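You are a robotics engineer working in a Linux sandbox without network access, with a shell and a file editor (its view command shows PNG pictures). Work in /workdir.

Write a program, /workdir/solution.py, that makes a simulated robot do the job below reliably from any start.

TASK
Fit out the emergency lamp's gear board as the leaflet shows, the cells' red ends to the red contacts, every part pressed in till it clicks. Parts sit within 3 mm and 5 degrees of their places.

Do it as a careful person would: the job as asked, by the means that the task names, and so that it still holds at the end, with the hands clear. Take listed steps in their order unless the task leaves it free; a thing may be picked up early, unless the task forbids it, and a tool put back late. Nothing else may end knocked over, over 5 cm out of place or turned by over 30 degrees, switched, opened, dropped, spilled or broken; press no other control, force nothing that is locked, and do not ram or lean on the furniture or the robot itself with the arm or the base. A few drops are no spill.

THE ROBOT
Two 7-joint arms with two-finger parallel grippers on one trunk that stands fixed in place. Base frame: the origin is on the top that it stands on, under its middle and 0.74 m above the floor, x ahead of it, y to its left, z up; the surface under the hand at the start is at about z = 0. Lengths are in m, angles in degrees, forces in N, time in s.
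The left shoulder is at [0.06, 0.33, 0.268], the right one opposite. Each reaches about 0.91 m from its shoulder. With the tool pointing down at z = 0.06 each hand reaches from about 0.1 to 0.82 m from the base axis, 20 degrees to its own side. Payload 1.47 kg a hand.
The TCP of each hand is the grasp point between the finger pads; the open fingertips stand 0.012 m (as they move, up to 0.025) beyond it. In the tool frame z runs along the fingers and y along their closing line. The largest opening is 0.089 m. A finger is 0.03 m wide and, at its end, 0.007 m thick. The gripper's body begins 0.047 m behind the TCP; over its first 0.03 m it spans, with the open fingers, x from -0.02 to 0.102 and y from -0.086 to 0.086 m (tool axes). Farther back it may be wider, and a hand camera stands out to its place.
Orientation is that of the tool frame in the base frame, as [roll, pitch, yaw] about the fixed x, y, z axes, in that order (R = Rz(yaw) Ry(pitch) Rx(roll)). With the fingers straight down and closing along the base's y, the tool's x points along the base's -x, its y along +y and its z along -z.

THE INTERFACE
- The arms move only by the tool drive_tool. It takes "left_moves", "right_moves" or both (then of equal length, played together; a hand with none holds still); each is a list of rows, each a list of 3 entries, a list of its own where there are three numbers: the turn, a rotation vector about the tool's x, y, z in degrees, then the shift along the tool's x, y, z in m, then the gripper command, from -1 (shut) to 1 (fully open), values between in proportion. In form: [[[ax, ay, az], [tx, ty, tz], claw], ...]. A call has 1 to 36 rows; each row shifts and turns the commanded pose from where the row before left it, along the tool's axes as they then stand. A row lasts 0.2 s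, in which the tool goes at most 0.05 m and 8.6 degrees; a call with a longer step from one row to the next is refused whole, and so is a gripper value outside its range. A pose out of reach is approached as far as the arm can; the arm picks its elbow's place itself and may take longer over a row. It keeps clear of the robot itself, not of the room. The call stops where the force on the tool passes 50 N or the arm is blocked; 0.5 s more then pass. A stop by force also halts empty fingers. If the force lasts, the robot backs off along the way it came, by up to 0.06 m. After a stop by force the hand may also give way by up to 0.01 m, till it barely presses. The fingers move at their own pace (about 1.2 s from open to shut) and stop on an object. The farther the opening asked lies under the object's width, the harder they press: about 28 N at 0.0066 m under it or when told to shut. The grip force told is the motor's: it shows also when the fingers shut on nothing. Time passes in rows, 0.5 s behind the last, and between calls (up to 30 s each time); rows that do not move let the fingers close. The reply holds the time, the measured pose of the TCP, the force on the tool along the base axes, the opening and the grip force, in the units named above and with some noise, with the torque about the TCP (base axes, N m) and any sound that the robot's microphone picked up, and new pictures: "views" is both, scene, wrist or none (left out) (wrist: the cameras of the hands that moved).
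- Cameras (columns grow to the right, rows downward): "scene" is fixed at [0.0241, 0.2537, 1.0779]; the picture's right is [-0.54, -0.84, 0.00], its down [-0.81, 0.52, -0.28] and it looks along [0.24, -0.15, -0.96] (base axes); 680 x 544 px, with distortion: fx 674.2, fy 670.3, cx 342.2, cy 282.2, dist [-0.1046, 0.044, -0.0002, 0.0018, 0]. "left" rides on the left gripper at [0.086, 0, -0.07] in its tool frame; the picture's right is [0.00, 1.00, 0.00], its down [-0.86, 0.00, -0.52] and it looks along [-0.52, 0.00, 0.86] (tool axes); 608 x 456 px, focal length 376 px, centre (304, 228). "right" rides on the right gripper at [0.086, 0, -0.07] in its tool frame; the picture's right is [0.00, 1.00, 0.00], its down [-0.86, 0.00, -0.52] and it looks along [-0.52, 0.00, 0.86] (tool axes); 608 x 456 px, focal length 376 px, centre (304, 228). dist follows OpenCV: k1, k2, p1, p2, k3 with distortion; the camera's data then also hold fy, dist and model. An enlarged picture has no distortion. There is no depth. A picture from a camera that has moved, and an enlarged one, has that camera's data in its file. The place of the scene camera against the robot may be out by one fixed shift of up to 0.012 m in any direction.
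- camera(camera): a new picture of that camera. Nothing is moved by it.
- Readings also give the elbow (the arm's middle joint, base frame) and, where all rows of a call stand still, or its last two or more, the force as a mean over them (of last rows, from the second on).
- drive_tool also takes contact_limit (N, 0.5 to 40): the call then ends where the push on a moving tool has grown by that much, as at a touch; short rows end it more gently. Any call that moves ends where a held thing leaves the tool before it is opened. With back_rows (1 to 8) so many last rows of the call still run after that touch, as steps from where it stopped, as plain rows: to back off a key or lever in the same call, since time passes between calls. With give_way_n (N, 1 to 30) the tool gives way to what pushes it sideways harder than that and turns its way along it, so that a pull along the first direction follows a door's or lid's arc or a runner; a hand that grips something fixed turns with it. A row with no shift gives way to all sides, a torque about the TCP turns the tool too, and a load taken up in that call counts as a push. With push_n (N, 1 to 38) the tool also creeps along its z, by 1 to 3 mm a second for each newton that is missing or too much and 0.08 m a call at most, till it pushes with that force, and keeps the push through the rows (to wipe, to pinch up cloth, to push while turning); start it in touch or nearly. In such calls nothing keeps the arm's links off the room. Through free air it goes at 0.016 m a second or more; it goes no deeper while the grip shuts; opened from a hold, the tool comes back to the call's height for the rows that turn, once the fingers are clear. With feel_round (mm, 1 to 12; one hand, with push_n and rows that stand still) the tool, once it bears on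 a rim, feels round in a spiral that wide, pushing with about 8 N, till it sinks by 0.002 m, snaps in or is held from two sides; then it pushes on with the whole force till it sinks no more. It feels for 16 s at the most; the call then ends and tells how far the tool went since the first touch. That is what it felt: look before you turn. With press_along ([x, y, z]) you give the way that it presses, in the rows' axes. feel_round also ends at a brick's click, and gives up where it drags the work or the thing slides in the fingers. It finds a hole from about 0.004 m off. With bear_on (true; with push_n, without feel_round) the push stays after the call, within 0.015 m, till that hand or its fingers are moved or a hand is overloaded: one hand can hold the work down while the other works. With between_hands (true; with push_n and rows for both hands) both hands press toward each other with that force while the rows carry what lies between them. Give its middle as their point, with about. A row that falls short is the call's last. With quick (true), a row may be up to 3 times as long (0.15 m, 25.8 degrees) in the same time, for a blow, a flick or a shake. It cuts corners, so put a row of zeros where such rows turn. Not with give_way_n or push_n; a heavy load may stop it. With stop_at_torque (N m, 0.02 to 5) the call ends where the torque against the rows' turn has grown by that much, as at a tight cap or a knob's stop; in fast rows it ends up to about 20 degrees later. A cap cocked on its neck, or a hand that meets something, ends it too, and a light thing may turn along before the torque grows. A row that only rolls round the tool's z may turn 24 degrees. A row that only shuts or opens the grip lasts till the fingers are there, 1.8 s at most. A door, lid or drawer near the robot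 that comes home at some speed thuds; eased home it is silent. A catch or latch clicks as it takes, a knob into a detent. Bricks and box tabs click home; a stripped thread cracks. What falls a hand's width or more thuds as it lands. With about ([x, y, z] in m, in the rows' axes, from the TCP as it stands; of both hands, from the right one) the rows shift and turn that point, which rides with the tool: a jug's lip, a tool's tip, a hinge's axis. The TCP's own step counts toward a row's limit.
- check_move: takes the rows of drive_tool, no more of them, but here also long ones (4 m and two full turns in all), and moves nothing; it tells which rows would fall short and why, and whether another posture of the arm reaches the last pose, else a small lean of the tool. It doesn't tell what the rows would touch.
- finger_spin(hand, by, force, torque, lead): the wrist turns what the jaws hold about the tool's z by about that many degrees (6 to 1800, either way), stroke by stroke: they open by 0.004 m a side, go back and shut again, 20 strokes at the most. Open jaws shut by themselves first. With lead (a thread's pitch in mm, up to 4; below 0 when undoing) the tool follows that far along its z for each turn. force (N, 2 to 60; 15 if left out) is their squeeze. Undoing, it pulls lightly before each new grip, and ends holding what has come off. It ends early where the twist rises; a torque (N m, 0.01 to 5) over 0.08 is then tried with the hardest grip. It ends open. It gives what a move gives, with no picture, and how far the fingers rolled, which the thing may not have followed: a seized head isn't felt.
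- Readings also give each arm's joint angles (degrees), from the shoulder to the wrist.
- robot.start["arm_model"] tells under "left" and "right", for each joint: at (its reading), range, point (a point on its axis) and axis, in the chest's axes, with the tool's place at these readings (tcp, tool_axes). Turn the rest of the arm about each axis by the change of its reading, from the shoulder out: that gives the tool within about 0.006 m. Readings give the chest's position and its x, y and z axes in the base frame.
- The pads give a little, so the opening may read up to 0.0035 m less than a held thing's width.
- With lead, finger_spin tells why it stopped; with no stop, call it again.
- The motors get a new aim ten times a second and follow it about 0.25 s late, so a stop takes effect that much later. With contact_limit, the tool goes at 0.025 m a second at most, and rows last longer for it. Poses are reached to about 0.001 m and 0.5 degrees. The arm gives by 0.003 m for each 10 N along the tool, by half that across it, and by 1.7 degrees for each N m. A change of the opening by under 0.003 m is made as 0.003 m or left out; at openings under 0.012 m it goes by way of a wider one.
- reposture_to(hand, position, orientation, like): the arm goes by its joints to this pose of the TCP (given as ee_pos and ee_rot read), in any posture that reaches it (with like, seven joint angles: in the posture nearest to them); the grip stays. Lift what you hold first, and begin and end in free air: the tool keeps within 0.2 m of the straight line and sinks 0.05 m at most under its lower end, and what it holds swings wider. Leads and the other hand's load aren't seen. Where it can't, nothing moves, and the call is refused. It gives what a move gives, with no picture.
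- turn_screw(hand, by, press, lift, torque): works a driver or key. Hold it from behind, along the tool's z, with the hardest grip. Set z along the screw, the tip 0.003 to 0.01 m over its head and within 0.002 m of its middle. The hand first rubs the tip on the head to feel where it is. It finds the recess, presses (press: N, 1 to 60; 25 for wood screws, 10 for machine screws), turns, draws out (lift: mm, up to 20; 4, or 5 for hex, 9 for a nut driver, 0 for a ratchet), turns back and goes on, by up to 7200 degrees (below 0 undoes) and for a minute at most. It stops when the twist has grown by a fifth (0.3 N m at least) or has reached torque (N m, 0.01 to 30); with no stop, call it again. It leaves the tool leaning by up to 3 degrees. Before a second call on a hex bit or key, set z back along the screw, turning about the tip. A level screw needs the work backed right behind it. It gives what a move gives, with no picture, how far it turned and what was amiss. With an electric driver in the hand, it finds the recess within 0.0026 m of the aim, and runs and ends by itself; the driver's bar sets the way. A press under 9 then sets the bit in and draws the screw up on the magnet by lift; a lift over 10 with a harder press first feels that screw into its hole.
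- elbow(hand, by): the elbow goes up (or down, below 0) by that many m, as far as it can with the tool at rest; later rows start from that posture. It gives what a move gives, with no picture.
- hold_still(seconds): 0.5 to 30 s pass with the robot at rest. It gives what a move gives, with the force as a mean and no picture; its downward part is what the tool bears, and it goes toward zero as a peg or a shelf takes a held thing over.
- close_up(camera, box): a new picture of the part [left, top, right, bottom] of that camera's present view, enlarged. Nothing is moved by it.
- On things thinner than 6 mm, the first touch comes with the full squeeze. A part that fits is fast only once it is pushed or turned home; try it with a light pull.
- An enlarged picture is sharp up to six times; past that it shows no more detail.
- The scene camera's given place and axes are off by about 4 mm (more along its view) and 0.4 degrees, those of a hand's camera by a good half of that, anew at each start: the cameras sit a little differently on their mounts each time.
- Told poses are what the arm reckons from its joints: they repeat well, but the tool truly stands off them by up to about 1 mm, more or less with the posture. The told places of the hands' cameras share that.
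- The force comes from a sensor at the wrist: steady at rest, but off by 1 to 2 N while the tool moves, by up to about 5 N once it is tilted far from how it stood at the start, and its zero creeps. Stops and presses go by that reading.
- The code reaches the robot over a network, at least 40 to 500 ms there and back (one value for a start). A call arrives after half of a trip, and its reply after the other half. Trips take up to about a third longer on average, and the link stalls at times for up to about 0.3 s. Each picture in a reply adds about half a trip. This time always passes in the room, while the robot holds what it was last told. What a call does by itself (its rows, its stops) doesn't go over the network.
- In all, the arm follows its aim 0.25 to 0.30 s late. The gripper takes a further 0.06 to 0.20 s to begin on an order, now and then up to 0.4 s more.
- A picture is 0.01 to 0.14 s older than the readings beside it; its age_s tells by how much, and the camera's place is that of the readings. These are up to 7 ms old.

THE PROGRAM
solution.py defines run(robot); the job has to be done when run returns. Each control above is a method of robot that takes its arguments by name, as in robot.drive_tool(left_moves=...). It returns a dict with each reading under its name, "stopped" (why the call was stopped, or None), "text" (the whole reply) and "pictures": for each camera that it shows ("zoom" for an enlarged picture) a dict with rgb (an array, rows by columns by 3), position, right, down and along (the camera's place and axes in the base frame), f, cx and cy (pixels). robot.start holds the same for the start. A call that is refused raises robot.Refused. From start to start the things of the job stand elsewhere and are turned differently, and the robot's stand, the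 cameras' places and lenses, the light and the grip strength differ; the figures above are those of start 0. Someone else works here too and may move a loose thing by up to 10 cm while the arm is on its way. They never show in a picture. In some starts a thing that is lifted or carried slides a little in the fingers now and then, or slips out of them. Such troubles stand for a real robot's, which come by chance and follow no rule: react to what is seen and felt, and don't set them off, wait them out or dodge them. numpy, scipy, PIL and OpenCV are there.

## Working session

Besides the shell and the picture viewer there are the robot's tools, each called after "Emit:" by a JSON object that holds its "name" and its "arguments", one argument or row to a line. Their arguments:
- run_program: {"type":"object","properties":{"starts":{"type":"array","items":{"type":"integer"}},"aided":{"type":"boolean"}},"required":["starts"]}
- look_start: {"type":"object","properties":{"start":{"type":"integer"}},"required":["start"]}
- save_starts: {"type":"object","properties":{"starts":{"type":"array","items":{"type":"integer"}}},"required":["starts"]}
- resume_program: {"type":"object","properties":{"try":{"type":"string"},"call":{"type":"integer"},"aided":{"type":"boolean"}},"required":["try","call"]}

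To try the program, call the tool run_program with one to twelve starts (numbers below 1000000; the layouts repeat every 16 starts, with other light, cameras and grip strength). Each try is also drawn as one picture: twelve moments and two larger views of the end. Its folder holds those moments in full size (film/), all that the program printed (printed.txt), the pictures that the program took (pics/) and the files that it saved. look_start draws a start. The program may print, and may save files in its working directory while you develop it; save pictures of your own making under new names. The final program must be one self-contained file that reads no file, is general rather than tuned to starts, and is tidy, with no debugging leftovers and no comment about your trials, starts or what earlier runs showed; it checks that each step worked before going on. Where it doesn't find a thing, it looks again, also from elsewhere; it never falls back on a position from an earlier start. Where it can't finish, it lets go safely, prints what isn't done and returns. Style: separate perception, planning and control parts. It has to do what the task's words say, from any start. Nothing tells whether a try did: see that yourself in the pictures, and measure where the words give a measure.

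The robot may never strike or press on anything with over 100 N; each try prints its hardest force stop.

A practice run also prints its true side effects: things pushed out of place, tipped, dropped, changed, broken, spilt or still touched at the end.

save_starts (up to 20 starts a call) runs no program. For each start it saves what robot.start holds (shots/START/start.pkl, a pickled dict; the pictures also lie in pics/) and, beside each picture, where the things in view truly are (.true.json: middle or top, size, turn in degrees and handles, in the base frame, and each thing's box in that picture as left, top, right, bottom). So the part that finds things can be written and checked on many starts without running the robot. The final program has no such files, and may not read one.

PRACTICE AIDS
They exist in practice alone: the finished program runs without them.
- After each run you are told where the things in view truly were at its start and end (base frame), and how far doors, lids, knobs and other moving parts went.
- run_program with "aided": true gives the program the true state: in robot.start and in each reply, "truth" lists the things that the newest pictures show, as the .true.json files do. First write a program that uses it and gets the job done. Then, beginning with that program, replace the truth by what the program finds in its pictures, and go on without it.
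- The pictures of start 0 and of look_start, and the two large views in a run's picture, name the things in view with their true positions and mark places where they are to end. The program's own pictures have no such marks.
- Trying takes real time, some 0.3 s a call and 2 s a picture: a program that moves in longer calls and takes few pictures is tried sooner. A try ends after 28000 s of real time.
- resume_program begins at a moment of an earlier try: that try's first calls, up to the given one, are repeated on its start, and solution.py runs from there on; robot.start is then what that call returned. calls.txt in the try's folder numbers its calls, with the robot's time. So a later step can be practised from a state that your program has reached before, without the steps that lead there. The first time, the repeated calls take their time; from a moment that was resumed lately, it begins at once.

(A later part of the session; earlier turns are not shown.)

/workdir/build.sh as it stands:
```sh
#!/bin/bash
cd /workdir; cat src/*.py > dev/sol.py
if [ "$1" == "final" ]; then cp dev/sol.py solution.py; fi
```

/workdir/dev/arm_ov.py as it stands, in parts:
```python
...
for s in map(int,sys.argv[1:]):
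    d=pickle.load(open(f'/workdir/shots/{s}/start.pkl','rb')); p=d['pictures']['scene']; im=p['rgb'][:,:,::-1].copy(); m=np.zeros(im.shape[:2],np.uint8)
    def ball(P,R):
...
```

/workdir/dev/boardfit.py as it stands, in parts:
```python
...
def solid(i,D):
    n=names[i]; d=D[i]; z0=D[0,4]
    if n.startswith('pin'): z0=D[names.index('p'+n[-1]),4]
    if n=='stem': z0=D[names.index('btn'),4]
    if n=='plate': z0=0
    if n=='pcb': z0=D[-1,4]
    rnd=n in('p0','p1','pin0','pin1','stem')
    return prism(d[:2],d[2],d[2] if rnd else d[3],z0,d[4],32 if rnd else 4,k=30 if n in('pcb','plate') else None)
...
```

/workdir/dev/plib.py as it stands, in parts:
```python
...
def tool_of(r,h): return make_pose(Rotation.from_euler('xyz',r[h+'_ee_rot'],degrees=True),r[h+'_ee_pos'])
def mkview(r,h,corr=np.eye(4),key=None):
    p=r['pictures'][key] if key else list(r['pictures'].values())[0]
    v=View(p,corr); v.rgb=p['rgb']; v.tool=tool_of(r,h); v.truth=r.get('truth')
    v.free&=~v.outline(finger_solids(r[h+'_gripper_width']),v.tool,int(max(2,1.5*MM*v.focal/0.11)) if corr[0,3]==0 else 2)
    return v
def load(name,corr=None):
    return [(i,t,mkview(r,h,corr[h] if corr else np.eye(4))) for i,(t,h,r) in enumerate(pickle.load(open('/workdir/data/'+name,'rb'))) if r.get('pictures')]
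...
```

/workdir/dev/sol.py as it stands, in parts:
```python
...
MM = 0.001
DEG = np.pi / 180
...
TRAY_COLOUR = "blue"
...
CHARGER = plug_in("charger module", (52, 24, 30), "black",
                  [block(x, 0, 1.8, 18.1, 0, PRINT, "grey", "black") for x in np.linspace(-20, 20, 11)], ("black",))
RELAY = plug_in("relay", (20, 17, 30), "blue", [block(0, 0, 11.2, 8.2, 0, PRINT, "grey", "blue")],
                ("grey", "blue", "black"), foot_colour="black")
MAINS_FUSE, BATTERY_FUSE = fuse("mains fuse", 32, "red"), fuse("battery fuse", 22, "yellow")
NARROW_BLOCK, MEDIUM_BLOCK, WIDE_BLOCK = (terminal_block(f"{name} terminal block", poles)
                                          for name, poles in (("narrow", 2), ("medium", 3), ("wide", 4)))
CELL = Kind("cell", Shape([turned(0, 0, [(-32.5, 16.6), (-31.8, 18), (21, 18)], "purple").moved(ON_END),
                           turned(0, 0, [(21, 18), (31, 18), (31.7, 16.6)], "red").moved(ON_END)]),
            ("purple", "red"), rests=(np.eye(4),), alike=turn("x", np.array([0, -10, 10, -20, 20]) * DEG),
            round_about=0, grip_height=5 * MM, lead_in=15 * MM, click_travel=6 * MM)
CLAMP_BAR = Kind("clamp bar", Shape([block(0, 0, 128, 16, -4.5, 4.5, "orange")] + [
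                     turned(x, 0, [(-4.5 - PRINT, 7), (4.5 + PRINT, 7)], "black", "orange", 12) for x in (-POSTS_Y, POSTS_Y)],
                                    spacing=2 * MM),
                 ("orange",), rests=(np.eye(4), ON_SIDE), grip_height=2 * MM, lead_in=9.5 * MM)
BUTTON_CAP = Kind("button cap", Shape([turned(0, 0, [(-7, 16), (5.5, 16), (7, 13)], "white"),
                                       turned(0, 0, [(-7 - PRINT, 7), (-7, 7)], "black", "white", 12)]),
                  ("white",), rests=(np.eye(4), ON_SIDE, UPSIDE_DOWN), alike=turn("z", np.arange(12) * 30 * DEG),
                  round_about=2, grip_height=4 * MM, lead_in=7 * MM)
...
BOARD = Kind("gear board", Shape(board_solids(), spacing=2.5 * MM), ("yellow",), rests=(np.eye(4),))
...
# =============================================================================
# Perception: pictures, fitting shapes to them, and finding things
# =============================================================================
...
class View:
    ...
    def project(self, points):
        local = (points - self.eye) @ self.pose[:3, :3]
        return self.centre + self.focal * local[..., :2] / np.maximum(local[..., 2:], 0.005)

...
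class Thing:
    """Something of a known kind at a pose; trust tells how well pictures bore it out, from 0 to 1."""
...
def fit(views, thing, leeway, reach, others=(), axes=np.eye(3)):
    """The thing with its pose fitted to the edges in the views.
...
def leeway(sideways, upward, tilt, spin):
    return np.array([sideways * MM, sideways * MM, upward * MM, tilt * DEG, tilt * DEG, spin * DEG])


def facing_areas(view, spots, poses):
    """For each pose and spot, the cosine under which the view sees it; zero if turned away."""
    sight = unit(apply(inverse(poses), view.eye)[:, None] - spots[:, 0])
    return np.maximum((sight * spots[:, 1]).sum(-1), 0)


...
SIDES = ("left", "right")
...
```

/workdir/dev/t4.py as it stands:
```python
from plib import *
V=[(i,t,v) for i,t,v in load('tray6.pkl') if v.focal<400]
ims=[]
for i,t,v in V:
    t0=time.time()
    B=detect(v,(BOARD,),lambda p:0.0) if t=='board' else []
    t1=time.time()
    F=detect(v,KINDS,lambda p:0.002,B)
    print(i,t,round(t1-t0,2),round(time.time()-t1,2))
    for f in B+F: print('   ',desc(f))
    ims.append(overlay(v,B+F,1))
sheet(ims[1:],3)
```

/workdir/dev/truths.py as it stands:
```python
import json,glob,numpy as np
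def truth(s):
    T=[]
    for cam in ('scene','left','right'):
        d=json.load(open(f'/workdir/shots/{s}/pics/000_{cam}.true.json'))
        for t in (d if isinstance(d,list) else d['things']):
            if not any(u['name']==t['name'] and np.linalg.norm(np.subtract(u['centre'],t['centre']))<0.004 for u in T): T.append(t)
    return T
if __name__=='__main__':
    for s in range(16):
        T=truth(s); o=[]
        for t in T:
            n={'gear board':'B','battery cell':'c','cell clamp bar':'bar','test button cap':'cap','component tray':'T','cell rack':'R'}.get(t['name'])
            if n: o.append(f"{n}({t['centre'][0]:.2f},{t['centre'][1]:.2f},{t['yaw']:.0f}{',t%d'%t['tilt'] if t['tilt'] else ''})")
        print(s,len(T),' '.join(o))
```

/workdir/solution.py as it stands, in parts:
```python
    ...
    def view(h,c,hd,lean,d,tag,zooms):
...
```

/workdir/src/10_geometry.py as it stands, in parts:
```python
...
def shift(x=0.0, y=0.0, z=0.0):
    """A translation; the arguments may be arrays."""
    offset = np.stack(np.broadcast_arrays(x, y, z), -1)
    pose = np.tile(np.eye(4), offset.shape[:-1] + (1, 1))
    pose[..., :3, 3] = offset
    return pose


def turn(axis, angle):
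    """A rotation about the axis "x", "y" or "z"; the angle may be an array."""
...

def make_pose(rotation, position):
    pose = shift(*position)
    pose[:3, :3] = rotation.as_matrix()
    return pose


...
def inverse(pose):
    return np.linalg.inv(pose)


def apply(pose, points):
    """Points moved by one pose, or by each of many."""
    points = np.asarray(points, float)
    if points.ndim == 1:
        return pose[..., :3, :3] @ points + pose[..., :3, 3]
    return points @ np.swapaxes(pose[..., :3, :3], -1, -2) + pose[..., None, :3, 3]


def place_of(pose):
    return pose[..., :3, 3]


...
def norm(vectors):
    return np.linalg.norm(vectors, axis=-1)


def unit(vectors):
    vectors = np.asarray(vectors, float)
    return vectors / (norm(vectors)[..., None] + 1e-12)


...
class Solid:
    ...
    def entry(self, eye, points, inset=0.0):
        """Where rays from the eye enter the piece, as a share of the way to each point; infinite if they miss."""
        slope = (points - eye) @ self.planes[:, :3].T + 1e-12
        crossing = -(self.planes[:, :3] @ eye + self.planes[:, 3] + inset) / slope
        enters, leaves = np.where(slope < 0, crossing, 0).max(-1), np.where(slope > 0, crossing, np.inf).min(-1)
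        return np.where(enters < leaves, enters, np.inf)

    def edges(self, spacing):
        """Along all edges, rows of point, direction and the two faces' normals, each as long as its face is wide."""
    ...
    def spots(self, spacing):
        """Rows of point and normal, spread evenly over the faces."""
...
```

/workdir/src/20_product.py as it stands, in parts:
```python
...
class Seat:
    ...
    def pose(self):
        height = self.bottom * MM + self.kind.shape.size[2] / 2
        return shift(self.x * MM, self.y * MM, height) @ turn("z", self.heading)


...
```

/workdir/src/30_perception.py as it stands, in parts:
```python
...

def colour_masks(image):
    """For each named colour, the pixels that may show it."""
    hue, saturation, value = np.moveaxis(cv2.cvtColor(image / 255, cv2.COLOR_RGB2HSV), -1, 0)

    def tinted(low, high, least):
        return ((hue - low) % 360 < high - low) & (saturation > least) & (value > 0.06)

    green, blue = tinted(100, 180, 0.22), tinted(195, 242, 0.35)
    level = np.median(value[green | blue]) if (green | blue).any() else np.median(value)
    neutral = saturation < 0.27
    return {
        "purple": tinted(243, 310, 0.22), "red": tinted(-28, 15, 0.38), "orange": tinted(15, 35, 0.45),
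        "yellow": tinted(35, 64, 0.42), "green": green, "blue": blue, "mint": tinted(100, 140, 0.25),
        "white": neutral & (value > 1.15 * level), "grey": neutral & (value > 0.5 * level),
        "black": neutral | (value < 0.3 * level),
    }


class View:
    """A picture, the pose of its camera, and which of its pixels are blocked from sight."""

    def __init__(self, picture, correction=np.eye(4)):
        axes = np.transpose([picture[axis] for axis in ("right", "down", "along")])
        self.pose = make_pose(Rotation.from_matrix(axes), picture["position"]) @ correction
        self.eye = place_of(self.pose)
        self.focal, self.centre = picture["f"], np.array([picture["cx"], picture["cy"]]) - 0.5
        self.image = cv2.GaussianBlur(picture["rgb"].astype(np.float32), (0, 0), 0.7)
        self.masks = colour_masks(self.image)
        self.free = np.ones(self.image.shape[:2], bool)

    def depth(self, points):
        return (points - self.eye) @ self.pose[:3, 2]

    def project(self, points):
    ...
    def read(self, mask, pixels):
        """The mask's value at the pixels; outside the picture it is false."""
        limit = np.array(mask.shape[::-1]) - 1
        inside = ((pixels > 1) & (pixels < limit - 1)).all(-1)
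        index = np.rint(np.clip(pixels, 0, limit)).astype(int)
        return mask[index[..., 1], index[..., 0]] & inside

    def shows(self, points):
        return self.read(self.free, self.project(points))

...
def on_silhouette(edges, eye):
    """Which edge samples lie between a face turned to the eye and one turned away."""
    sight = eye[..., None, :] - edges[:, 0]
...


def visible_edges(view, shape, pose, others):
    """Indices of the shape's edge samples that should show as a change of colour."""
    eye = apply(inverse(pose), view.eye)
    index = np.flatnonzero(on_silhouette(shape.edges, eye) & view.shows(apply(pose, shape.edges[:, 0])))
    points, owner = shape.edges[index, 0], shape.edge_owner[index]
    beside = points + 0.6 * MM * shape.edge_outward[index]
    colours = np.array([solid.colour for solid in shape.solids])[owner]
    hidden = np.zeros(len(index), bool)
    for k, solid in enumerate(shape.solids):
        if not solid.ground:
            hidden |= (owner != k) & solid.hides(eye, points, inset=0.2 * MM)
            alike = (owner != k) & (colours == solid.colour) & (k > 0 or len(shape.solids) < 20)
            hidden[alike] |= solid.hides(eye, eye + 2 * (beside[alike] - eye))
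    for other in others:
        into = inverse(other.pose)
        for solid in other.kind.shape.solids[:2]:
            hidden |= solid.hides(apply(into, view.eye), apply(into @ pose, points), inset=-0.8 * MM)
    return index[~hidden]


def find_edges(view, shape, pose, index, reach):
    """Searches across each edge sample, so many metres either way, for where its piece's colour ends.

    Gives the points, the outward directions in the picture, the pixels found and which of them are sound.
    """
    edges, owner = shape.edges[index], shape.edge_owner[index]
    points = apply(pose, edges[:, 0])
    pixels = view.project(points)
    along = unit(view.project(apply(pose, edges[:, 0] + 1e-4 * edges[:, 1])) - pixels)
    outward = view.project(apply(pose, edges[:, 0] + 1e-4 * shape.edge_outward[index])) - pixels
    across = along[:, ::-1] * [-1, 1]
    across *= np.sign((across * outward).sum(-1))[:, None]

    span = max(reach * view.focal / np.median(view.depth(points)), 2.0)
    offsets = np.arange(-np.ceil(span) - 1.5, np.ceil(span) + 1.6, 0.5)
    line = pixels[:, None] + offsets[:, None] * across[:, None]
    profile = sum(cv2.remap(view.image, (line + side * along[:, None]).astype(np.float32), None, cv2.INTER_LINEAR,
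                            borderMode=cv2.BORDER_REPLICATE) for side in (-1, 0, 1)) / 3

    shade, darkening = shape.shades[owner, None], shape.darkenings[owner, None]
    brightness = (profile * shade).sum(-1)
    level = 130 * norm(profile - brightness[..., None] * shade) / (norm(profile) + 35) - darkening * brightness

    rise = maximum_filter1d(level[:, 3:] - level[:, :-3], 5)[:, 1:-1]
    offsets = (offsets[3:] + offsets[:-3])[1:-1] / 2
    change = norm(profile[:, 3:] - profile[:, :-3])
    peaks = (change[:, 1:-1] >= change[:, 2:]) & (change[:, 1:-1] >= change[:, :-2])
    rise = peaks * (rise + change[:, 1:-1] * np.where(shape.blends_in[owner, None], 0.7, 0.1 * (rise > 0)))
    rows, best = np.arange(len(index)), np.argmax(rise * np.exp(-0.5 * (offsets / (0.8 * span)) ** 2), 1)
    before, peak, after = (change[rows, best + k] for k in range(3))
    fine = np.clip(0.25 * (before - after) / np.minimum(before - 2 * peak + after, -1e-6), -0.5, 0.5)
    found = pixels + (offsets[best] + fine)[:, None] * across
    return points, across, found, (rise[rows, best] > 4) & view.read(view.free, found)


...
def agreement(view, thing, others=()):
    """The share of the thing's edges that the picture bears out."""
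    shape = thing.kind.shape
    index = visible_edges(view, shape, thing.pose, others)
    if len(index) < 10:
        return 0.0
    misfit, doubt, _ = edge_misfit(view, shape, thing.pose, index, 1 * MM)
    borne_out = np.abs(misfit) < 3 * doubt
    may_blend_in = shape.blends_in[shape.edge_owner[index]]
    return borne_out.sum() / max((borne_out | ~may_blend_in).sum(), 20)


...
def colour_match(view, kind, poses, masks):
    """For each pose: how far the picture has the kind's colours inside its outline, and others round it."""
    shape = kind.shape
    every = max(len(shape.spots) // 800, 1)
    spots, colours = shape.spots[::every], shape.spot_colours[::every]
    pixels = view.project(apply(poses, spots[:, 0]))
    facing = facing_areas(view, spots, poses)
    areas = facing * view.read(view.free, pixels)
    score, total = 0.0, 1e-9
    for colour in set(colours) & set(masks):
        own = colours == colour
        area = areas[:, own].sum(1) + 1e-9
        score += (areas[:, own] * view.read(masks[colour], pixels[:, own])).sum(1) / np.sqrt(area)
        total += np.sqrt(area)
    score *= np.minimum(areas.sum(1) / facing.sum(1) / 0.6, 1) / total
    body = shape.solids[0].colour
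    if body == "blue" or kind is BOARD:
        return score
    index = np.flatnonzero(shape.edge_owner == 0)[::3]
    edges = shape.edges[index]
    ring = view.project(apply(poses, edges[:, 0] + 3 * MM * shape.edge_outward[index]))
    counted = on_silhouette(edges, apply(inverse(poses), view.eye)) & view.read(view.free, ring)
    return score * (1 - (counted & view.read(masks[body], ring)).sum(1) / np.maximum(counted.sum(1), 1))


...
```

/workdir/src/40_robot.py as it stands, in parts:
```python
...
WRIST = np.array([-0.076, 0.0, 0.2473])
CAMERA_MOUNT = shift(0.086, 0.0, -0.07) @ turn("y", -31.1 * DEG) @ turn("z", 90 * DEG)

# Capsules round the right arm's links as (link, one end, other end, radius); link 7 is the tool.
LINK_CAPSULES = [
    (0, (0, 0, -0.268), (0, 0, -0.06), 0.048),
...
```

```bash
cd /workdir && python3 - <<'E'
import pickle,numpy as np
from scipy.spatial.transform import Rotation as R
np.set_printoptions(precision=2,suppress=True,linewidth=200)
for s in range(0,36,2):
    r=pickle.load(open(f'shots/{s}/start.pkl','rb'))
    o=[]
    for h in ('left','right'):
        p=r['pictures'][h]; T=R.from_euler('xyz',r[h+'_ee_rot'],degrees=True)
        A=np.transpose([p[a] for a in ('right','down','along')])
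        m=T.inv().apply(np.subtract(p['position'],r[h+'_ee_pos']))*1000
        e=(T.inv()*R.from_matrix(A)*R.from_euler('ZY',[-90,31.1],degrees=True)).as_rotvec(degrees=True)
        o.append(f"{m} {e} f{p['f']:.0f} {p['rgb'].shape[:2]} {p.get('dist','')}")
    print(s,*o)
print(r['pictures']['left'].keys(), r['pictures']['left']['right'], r['left_ee_rot'])
E
```

```text
0 [ 84.9   0.6 -70.4] [ 0.07  0.08 -0.11] f376 (456, 608)  [ 86.58   0.21 -70.55] [ 0.02  0.02 -0.05] f376 (456, 608) 
2 [ 86.4    1.23 -70.4 ] [0.06 0.03 0.06] f376 (456, 608)  [ 86.1  -1.  -70.6] [0.09 0.03 0.05] f376 (456, 608) 
4 [ 85.08   0.75 -70.35] [-0.04 -0.1   0.01] f376 (456, 608)  [ 86.4  -0.5 -70.7] [ 0.04 -0.06  0.06] f376 (456, 608) 
6 [ 86.82   0.88 -70.35] [ 0.04  0.04 -0.02] f376 (456, 608)  [ 85.12  -0.95 -70.35] [ 0.03 -0.05 -0.08] f376 (456, 608) 
8 [ 86.1    0.95 -70.5 ] [-0.06 -0.08  0.  ] f376 (456, 608)  [ 85.6  -1.1 -70.3] [ 0.   -0.    0.01] f376 (456, 608) 
10 [ 86.7   0.5 -70.6] [-0.02 -0.08  0.01] f376 (456, 608)  [ 84.85  -0.5  -70.4 ] [ 0.04 -0.05 -0.02] f376 (456, 608) 
12 [ 85.08  -1.   -70.45] [-0.04  0.   -0.02] f376 (456, 608)  [ 85.7   0.9 -70.5] [-0.11 -0.03 -0.09] f376 (456, 608) 
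14 [ 84.6   -0.42 -70.6 ] [ 0.08 -0.06 -0.01] f376 (456, 608)  [ 86.6   0.2 -70.4] [ 0.09 -0.07  0.  ] f376 (456, 608) 
16 [ 84.3  -0.8 -70.6] [ 0.02 -0.04 -0.02] f376 (456, 608)  [ 86.3   0.9 -70.6] [ 0.03 -0.06  0.  ] f376 (456, 608) 
18 [ 86.92  -0.18 -70.35] [-0.16  0.04  0.01] f376 (456, 608)  [ 84.5  -0.2 -70.4] [-0.14  0.02  0.07] f376 (456, 608) 
20 [ 86.18  -0.55 -70.55] [ 0.03  0.02 -0.04] f376 (456, 608)  [ 84.68   0.2  -70.35] [0.06 0.04 0.05] f376 (456, 608) 
22 [ 85.38  -1.03 -70.35] [ 0.09 -0.02 -0.01] f376 (456, 608)  [ 85.4   1.4 -70.3] [ 0.08 -0.02 -0.02] f376 (456, 608) 
24 [ 85.82   1.17 -70.35] [-0.01 -0.02  0.06] f376 (456, 608)  [ 86.1  -0.8 -70.4] [-0.04 -0.01  0.04] f376 (456, 608) 
26 [ 86.2  -1.4 -70.6] [-0.06  0.02  0.06] f376 (456, 608)  [ 84.78   0.98 -70.35] [-0.04  0.02  0.04] f376 (456, 608) 
28 [ 85.9   1.3 -70.4] [-0.05 -0.08  0.  ] f376 (456, 608)  [ 85.92  -1.3  -70.55] [-0.06 -0.07 -0.04] f376 (456, 608) 
30 [ 86.5   -0.43 -70.2 ] [-0.05  0.1  -0.04] f376 (456, 608)  [ 84.7   0.3 -70.4] [-0.02  0.02 -0.06] f376 (456, 608) 
32 [ 84.8   0.1 -70.6] [-0.08 -0.03  0.05] f376 (456, 608)  [ 86.7   0.1 -70.5] [-0.03 -0.07  0.1 ] f376 (456, 608) 
34 [ 84.7  -0.7 -70.3] [ 0.09 -0.07  0.05] f376 (456, 608)  [ 86.3    1.02 -70.2 ] [ 0.05 -0.12  0.11] f376 (456, 608) 
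dict_keys(['position', 'right', 'down', 'along', 'f', 'cx', 'cy', 'age_s', 'rgb']) [ 0.  1. -0.] [-180.0, 0.0, -180.0]
```

```bash
cd /workdir && python3 - <<'E'
import re
p='src/30_perception.py'
s=open(p).read()
s=s.replace('''    """A picture, the pose of its camera, and which of its pixels are blocked from sight."""

    def __init__(self, picture, correction=np.eye(4)):
        axes = np.transpose([picture[axis] for axis in ("right", "down", "along")])
        self.pose = make_pose(Rotation.from_matrix(axes), picture["position"]) @ correction
        self.eye = place_of(self.pose)
        self.focal''','''    """A hand camera's picture, the pose of the tool as it was taken, and which pixels are free to sight."""

    def __init__(self, picture, tcp, mount):
        axes = np.transpose([picture[axis] for axis in ("right", "down", "along")])
        self.tool = make_pose(Rotation.from_matrix(axes @ CAMERA_MOUNT[:3, :3].T), tcp)
        self.remount(mount)
        self.focal''')
s=s.replace('''    def depth(self, points):''','''    def remount(self, mount):
        self.pose = self.tool @ mount
        self.eye = place_of(self.pose)

    def depth(self, points):''')
s=s.replace('''def colour_masks(image):''','''CAMERA_MOUNT = shift(0.086, 0.0, -0.07) @ turn("y", -31.1 * DEG) @ turn("z", 90 * DEG)


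def colour_masks(image):''')
a=s.index('def visible_edges'); b=s.index('def find_edges')
s=s[:a]+'''def visible_edges(view, shape, pose, others):
    """Indices of the shape's edge samples that should show as a change of colour."""
    eye = apply(inverse(pose), view.eye)
    points = apply(pose, shape.edges[:, 0])
    broad = shape.edge_breadths > 2.5 * view.depth(points) / view.focal
    index = np.flatnonzero(on_silhouette(shape.edges, eye) & view.shows(points) & broad)
    beside = shape.edges[index, 0] + 0.6 * MM * shape.edge_outward[index]
    entries = np.array([solid.entry(eye, beside) for solid in shape.solids])
    entries[shape.edge_owner[index], np.arange(len(index))] = np.inf
    behind = np.array([solid.colour for solid in shape.solids])[entries.argmin(0)]
    lead = (1 - entries.min(0)) * norm(beside - eye)
    index = index[np.isinf(lead) | ((lead < 1.5 * MM) & (behind != shape.edge_colours[index]))]
    for other in others:
        into = inverse(other.pose)
        eye, ends = apply(into, view.eye), apply(into, points[index])
        in_line = norm(np.cross(eye, unit(ends - eye))) < other.kind.shape.radius + 1 * MM
        if in_line.any():
            entries = np.array([solid.entry(eye, ends, inset=-0.7 * MM) for solid in other.kind.shape.bodies])
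            index = index[entries.min(0) > 1]
    return index


'''+s[b:]
s=s.replace("edges, owner = shape.edges[index], shape.edge_owner[index]\n    points","edges = shape.edges[index]\n    points")
s=s.replace("shape.shades[owner, None], shape.darkenings[owner, None]","shape.edge_shades[index, None], shape.edge_darkenings[index, None]")
s=s.replace("maximum_filter1d(","ndimage.maximum_filter1d(")
s=s.replace("    rise = peaks * (rise + change[:, 1:-1] * np.where(shape.blends_in[owner, None], 0.7, 0.1 * (rise > 0)))",
"    blends_in = shape.edge_colours[index, None] == TRAY_COLOUR\n    rise = peaks * (rise + change[:, 1:-1] * np.where(blends_in, 0.7, 0.1 * (rise > 0)))")
s=s.replace('''    may_blend_in = shape.blends_in[shape.edge_owner[index]]
    return borne_out.sum() / max((borne_out | ~may_blend_in).sum(), 20)''','''    excused = ~borne_out & (shape.edge_colours[index] == TRAY_COLOUR)
    return borne_out.sum() / max(len(index) - excused.sum() / 2, 20)''')
s=s.replace('"mint": tinted(100, 140, 0.25)','"mint": tinted(100, 150, 0.25)')
s=s.replace('if body == "blue" or','if body == TRAY_COLOUR or')
open(p,'w').write(s)
p='src/40_robot.py'
s=open(p).read()
s=s.replace('CAMERA_MOUNT = shift(0.086, 0.0, -0.07) @ turn("y", -31.1 * DEG) @ turn("z", 90 * DEG)\n','')
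open(p,'w').write(s)
p='dev/plib.py'
s=open(p).read()
s=s.replace("v=View(p,corr); v.rgb=p['rgb']; v.tool=tool_of(r,h);","v=View(p,r[h+'_ee_pos'],CAMERA_MOUNT@corr); v.rgb=p['rgb']; v.hand=h;")
open(p,'w').write(s)
E
./build.sh && cd dev && python3 t4.py
```

```text
0 rack 0.0 0.66
    cell           [269.1 384.8  13.1] yaw -98.6 tilt 0.3 trust 0.88
2 rack 0.0 1.07
    cell           [271.  385.4  12.2] yaw -99.1 tilt 0.5 trust 0.99
5 tray 0.0 3.36
    mains fuse     [ 274.1 -138.6   13.8] yaw 120.4 tilt 1.5 trust 0.82
    relay          [ 334.4 -260.6   17.7] yaw -63.9 tilt 1.1 trust 0.79
    cell           [114.5 170.8  10.2] yaw -156.8 tilt 1.6 trust 0.78
    relay          [ 333.2 -104.6   18.8] yaw -61.5 tilt 1.0 trust 0.77
    battery fuse   [ 247.3 -235.9   15.3] yaw 114.1 tilt 0.8 trust 0.74
    narrow termina [ 302.4 -201.1   13.5] yaw -56.7 tilt 179.4 trust 0.56
    medium termina [315.3 193.    9.3] yaw 7.3 tilt 90.9 trust 0.45
    button cap     [ -90.4 -100.6    9.6] yaw 135.0 tilt 0.2 trust 0.43
    button cap     [ 329.2 -246.4   10.9] yaw -63.8 tilt 90.0 trust 0.41
    relay          [ 167.9 -161.6   10.4] yaw 120.0 tilt 90.2 trust 0.38
    battery fuse   [312.3  89.4   8.7] yaw 175.0 tilt 90.5 trust 0.38
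12 tray 0.0 2.47
    mains fuse     [ 276.1 -141.6   14. ] yaw 119.5 tilt 1.0 trust 0.78
    button cap     [-84.7 -46.3   9.9] yaw 143.1 tilt 0.3 trust 0.68
    charger module [ 387.8 -207.8   18.4] yaw -63.1 tilt 0.1 trust 0.63
    relay          [ 335.  -105.    17.6] yaw -62.0 tilt 0.7 trust 0.62
    relay          [ 332.9 -263.9   14.2] yaw 32.5 tilt 0.6 trust 0.58
    battery fuse   [ 245.2 -239.1   12.4] yaw -36.1 tilt 89.9 trust 0.50
    relay          [ 279.1 -329.3   12.3] yaw 179.6 tilt 90.0 trust 0.47
    relay          [ 247.5 -161.9   10.6] yaw 112.2 tilt 91.8 trust 0.37
19 tray 0.0 2.74
    relay          [ 337.5 -259.6   18.5] yaw 114.9 tilt 0.8 trust 0.90
    mains fuse     [ 277.7 -138.6   16.1] yaw -60.8 tilt 0.6 trust 0.89
    battery fuse   [ 250.2 -233.8   15.6] yaw -66.1 tilt 0.7 trust 0.67
    relay          [ 336.8 -102.8   14.3] yaw 26.8 tilt 1.1 trust 0.52
    charger module [ 393.  -208.    13.1] yaw -61.2 tilt 2.1 trust 0.50
    relay          [ 337.  -632.1   18.6] yaw -106.4 tilt 179.7 trust 0.49
    wide terminal  [ 215.6 -171.7   13.9] yaw 121.5 tilt 0.6 trust 0.47
    narrow termina [ 309.7 -205.9   13.2] yaw 111.4 tilt 0.5 trust 0.42
    relay          [ 257.6 -324.7   10.2] yaw 101.8 tilt 90.2 trust 0.40
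26 tray 0.0 3.17
    battery fuse   [ 246.8 -234.2   16.8] yaw -66.4 tilt 0.3 trust 0.92
    mains fuse     [ 275.5 -138.5   15. ] yaw -60.4 tilt 0.5 trust 0.89
    medium termina [ 304.5 -200.3   14.8] yaw 111.4 tilt 0.9 trust 0.85
    relay          [ 333.4 -102.    18.4] yaw 117.0 tilt 0.2 trust 0.80
    wide terminal  [ 213.3 -169.9   13.7] yaw -57.8 tilt 0.6 trust 0.75
    relay          [ 334.8 -259.    18.6] yaw 115.3 tilt 0.4 trust 0.70
    mains fuse     [370.5 177.7  13.9] yaw -120.8 tilt 0.2 trust 0.40
    button cap     [ 710.9 -360.3   11.9] yaw 26.4 tilt 0.3 trust 0.37
    relay          [ 378.4 -193.2   11.7] yaw -165.5 tilt 89.7 trust 0.36
33 tray 0.0 2.64
    battery fuse   [ 248.2 -237.2   14.9] yaw 114.1 tilt 1.0 trust 0.84
    mains fuse     [ 276.  -142.1   14.8] yaw 120.0 tilt 0.2 trust 0.83
    relay          [ 335.5 -262.6   17.6] yaw -64.5 tilt 0.6 trust 0.81
    relay          [ 334.3 -106.    18.8] yaw -62.7 tilt 0.1 trust 0.77
    medium termina [ 305.1 -203.5   13.4] yaw -67.5 tilt 0.4 trust 0.72
    charger module [ 387.  -208.1   22.8] yaw -63.0 tilt 178.7 trust 0.71
    medium termina [ 212.7 -171.    15.8] yaw -57.4 tilt 1.1 trust 0.52
    relay          [ 190.8 -177.1   12.9] yaw -50.8 tilt 89.9 trust 0.38
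40 board 0.13 2.06
    gear board     [326.1 122.9  -0.3] yaw -100.2 tilt 0.1 trust 0.67
    cell           [117.8 172.5  11.5] yaw -151.2 tilt 0.7 trust 0.81
41 board 0.26 1.6
    gear board     [326.8 125.7  -0.2] yaw -100.2 tilt 0.2 trust 0.79
    relay          [ 418.  -178.9   11.8] yaw 27.7 tilt 90.0 trust 0.42
    mains fuse     [571.4 211.4  14.1] yaw 18.6 tilt 0.5 trust 0.42
    battery fuse   [ 247.4 -237.8   13.6] yaw 79.3 tilt 0.2 trust 0.40
    relay          [ 259.1 -221.3   10.9] yaw -99.7 tilt 90.0 trust 0.37
42 board 0.13 1.39
    gear board     [323.9 124.8  -0.6] yaw -100.2 tilt 0.4 trust 0.73
    cell           [267.9 389.   10.9] yaw -99.0 tilt 0.7 trust 0.84
    clamp bar      [409.5 329.6   9.3] yaw 98.7 tilt 1.3 trust 0.81
    medium termina [509.8  63.   14.7] yaw -80.7 tilt 89.9 trust 0.41
```

View /workdir/pics/a.png

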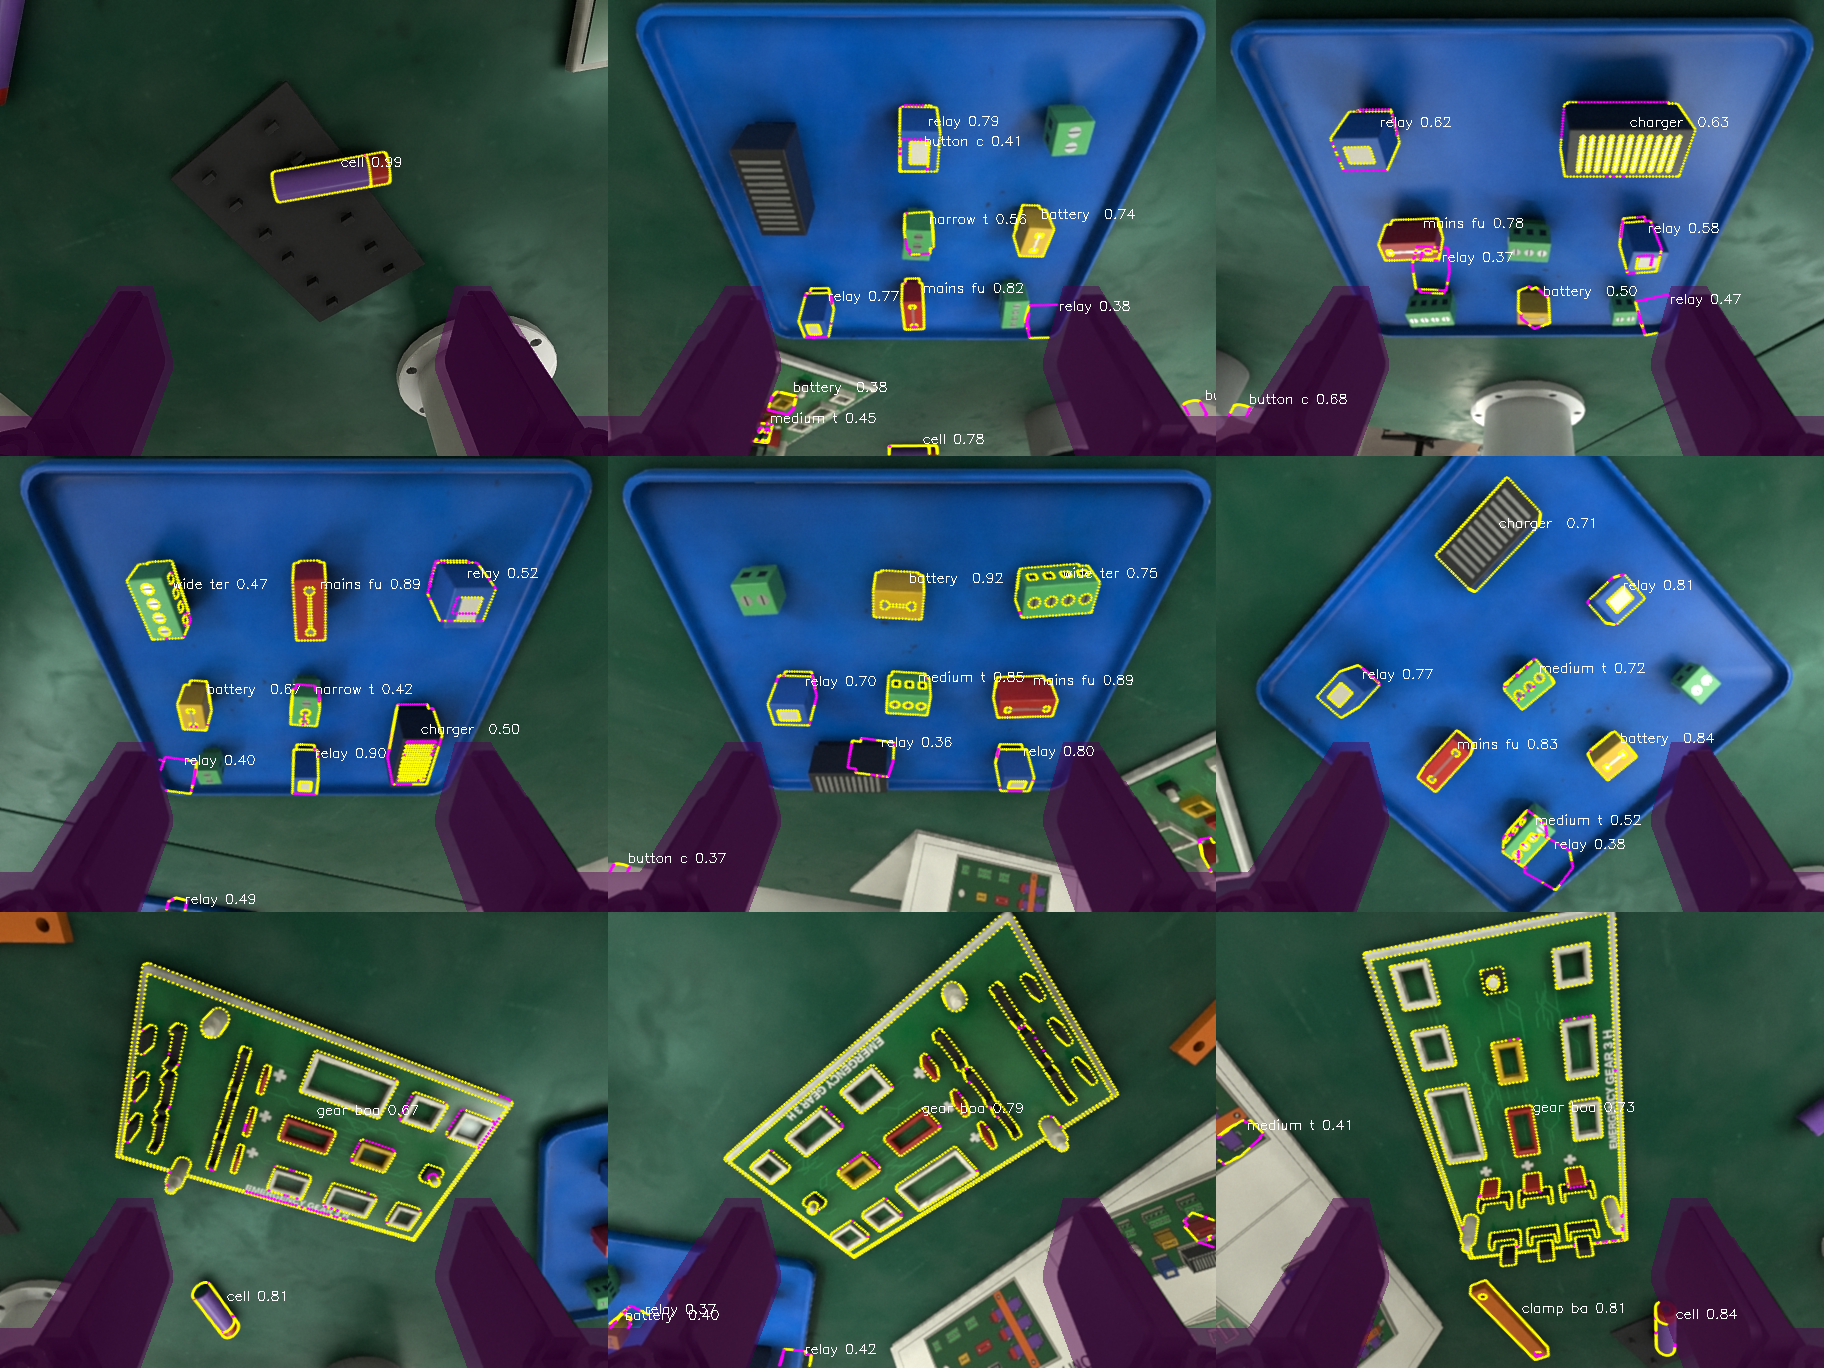

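```bash
cd /workdir/dev && cat >> plib.py <<'E'
NAMES={'battery cell':CELL,'cell clamp bar':CLAMP_BAR,'charger module':CHARGER,'plug-in relay':RELAY,'mains fuse':MAINS_FUSE,'battery fuse':BATTERY_FUSE,'test button cap':BUTTON_CAP,'medium terminal block':MEDIUM_BLOCK,'wide terminal block':WIDE_BLOCK,'narrow terminal block':NARROW_BLOCK,'gear board':BOARD}
def true_things(T):
    out=[]
    for t in T:
        k=NAMES.get(t['name'])
        if k is None: continue
        c=list(t['centre'])
        if k is BOARD: c[2]=0
        out.append(Thing(k,shift(*c)@turn('z',t['yaw']*DEG+(np.pi/2 if k is CLAMP_BAR and t['size'][0]<t['size'][1] else 0)),1))
    return out
def start_views():
    from truths import truth
    for s in range(36):
        r=pickle.load(open(f'/workdir/shots/{s}/start.pkl','rb'))
        for h in SIDES:
            v=mkview(r,h,key=h); v.truth=truth(s); yield f'{s}{h[0]}',v
E
cat > t5.py <<'E'
from plib import *
import collections
A=collections.defaultdict(list)
V=list(start_views())+[(f't{i}',v) for i,t,v in load('tray6.pkl') if v.focal<400]+[(f'p{i}',v) for i,t,v in load('parts4.pkl') if v.focal<400]
from truths import truth
for n,v in V:
    T=true_things(v.truth if n[0] not in 'tp' else truth(6 if n[0]=='t' else 4))
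    hsv=cv2.cvtColor(v.image/255,cv2.COLOR_RGB2HSV)
    for t in T:
        if t.kind is BOARD or not v.shows(t.place) or v.depth(t.place)>0.5 or v.depth(t.place)<0.05: continue
        f=fit([v],t,leeway(4,2,1,3),3*MM)
        if f.trust<0.55: continue
        sh=t.kind.shape; col=sh.solids[0].colour
        sp=sh.spots[sh.spot_colours==col]; fa=facing_areas(v,sp,f.pose[None])[0]>0.3
        px=np.rint(v.project(apply(f.pose,sp[fa,0]))).astype(int); px=px[v.read(v.free,px)]
        if len(px)<10: continue
        x=hsv[px[:,1],px[:,0]].copy()
        if col=='red': x[:,0]=(x[:,0]+180)%360-180
        A[col].append((n,np.percentile(x,[20,50,80],axis=0),v.read(v.masks[col],px).mean()))
    for col in ('green','blue'):
        if v.masks[col].sum()>5000: A['bg '+col].append((n,np.percentile(hsv[v.masks[col]],[5,50,95],axis=0),1))
for col,L in A.items():
    X=np.array([l[1] for l in L]); print(col,len(L))
    for k,nm in enumerate('hsv'): print('   ',nm,'lo',np.percentile(X[:,0,k],[0,10,50]).round(2),'med',np.percentile(X[:,1,k],[0,50,100]).round(2),'hi',np.percentile(X[:,2,k],[50,90,100]).round(2))
    print('    cover',np.percentile([l[2] for l in L],[0,10,50]).round(2))
E
python3 t5.py
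```

```text
purple 82
    h lo [240.27 260.09 264.86] med [257.95 266.25 276.39] hi [267.41 271.94 278.55]
    s lo [0.32 0.37 0.43] med [0.4  0.51 0.54] hi [0.53 0.54 0.55]
    v lo [0.15 0.26 0.34] med [0.25 0.43 0.58] hi [0.49 0.58 0.67]
    cover [0.8  0.87 1.  ]
bg green 98
    h lo [109.02 119.39 129.74] med [134.88 151.22 157.94] hi [155.54 159.31 169.  ]
    s lo [0.24 0.25 0.33] med [0.33 0.52 0.58] hi [0.64 0.68 0.73]
    v lo [0.1  0.13 0.16] med [0.16 0.21 0.37] hi [0.33 0.43 0.64]
    cover [1. 1. 1.]
blue 57
    h lo [130.74 215.94 217.22] med [216.27 217.99 219.18] hi [218.7  219.68 221.13]
    s lo [0.08 0.55 0.66] med [0.62 0.73 0.92] hi [0.83 0.92 0.93]
    v lo [0.14 0.26 0.44] med [0.27 0.5  0.79] hi [0.58 0.66 0.81]
    cover [0.73 0.9  1.  ]
bg blue 58
    h lo [205.68 209.58 211.54] med [212.9  214.69 217.82] hi [217.78 219.68 229.44]
    s lo [0.36 0.54 0.71] med [0.53 0.85 0.9 ] hi [0.95 0.97 0.98]
    v lo [0.12 0.14 0.26] med [0.34 0.52 0.71] hi [0.6  0.73 0.83]
    cover [1. 1. 1.]
orange 14
    h lo [23.03 23.53 24.38] med [23.43 24.62 25.87] hi [25.9  27.16 27.54]
    s lo [0.77 0.78 0.79] med [0.79 0.83 0.85] hi [0.85 0.88 0.89]
    v lo [0.31 0.32 0.41] med [0.5  0.59 0.69] hi [0.62 0.68 0.71]
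    cover [0.99 1.   1.  ]
black 30
    h lo [ 23.58  70.64 178.42] med [149.04 216.74 219.98] hi [219.34 220.86 223.05]
    s lo [0.03 0.04 0.09] med [0.06 0.57 0.82] hi [0.7  0.86 0.89]
    v lo [0.08 0.11 0.15] med [0.1  0.18 0.26] hi [0.23 0.3  0.32]
    cover [0.13 0.29 0.36]
red 21
    h lo [-41.33 -38.55 -14.52] med [-17.17  -5.54   4.3 ] hi [3.6  4.8  5.25]
    s lo [0.47 0.53 0.63] med [0.66 0.72 0.78] hi [0.76 0.79 0.81]
    v lo [0.21 0.22 0.34] med [0.25 0.5  0.66] hi [0.59 0.71 0.79]
    cover [0.57 0.71 0.88]
mint 37
    h lo [117.64 127.63 128.61] med [120.7  145.91 158.36] hi [157.13 177.49 183.11]
    s lo [0.33 0.43 0.49] med [0.45 0.56 0.63] hi [0.59 0.67 0.75]
    v lo [0.15 0.2  0.33] med [0.28 0.41 0.76] hi [0.6  0.72 0.81]
    cover [0.18 0.4  0.63]
yellow 14
    h lo [41.08 43.35 44.94] med [44.57 46.51 49.39] hi [47.69 50.01 51.69]
    s lo [0.25 0.35 0.46] med [0.5  0.61 0.72] hi [0.76 0.82 0.84]
    v lo [0.2  0.24 0.31] med [0.28 0.4  0.54] hi [0.71 0.85 0.99]
    cover [0.57 0.64 0.82]
white 10
    h lo [37.56 41.14 62.54] med [ 39.75  68.69 145.97] hi [ 79.   132.14 151.54]
    s lo [0.05 0.05 0.08] med [0.06 0.09 0.16] hi [0.12 0.17 0.18]
    v lo [0.26 0.27 0.39] med [0.43 0.49 0.62] hi [0.63 0.67 0.67]
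    cover [0.96 0.97 1.  ]
```

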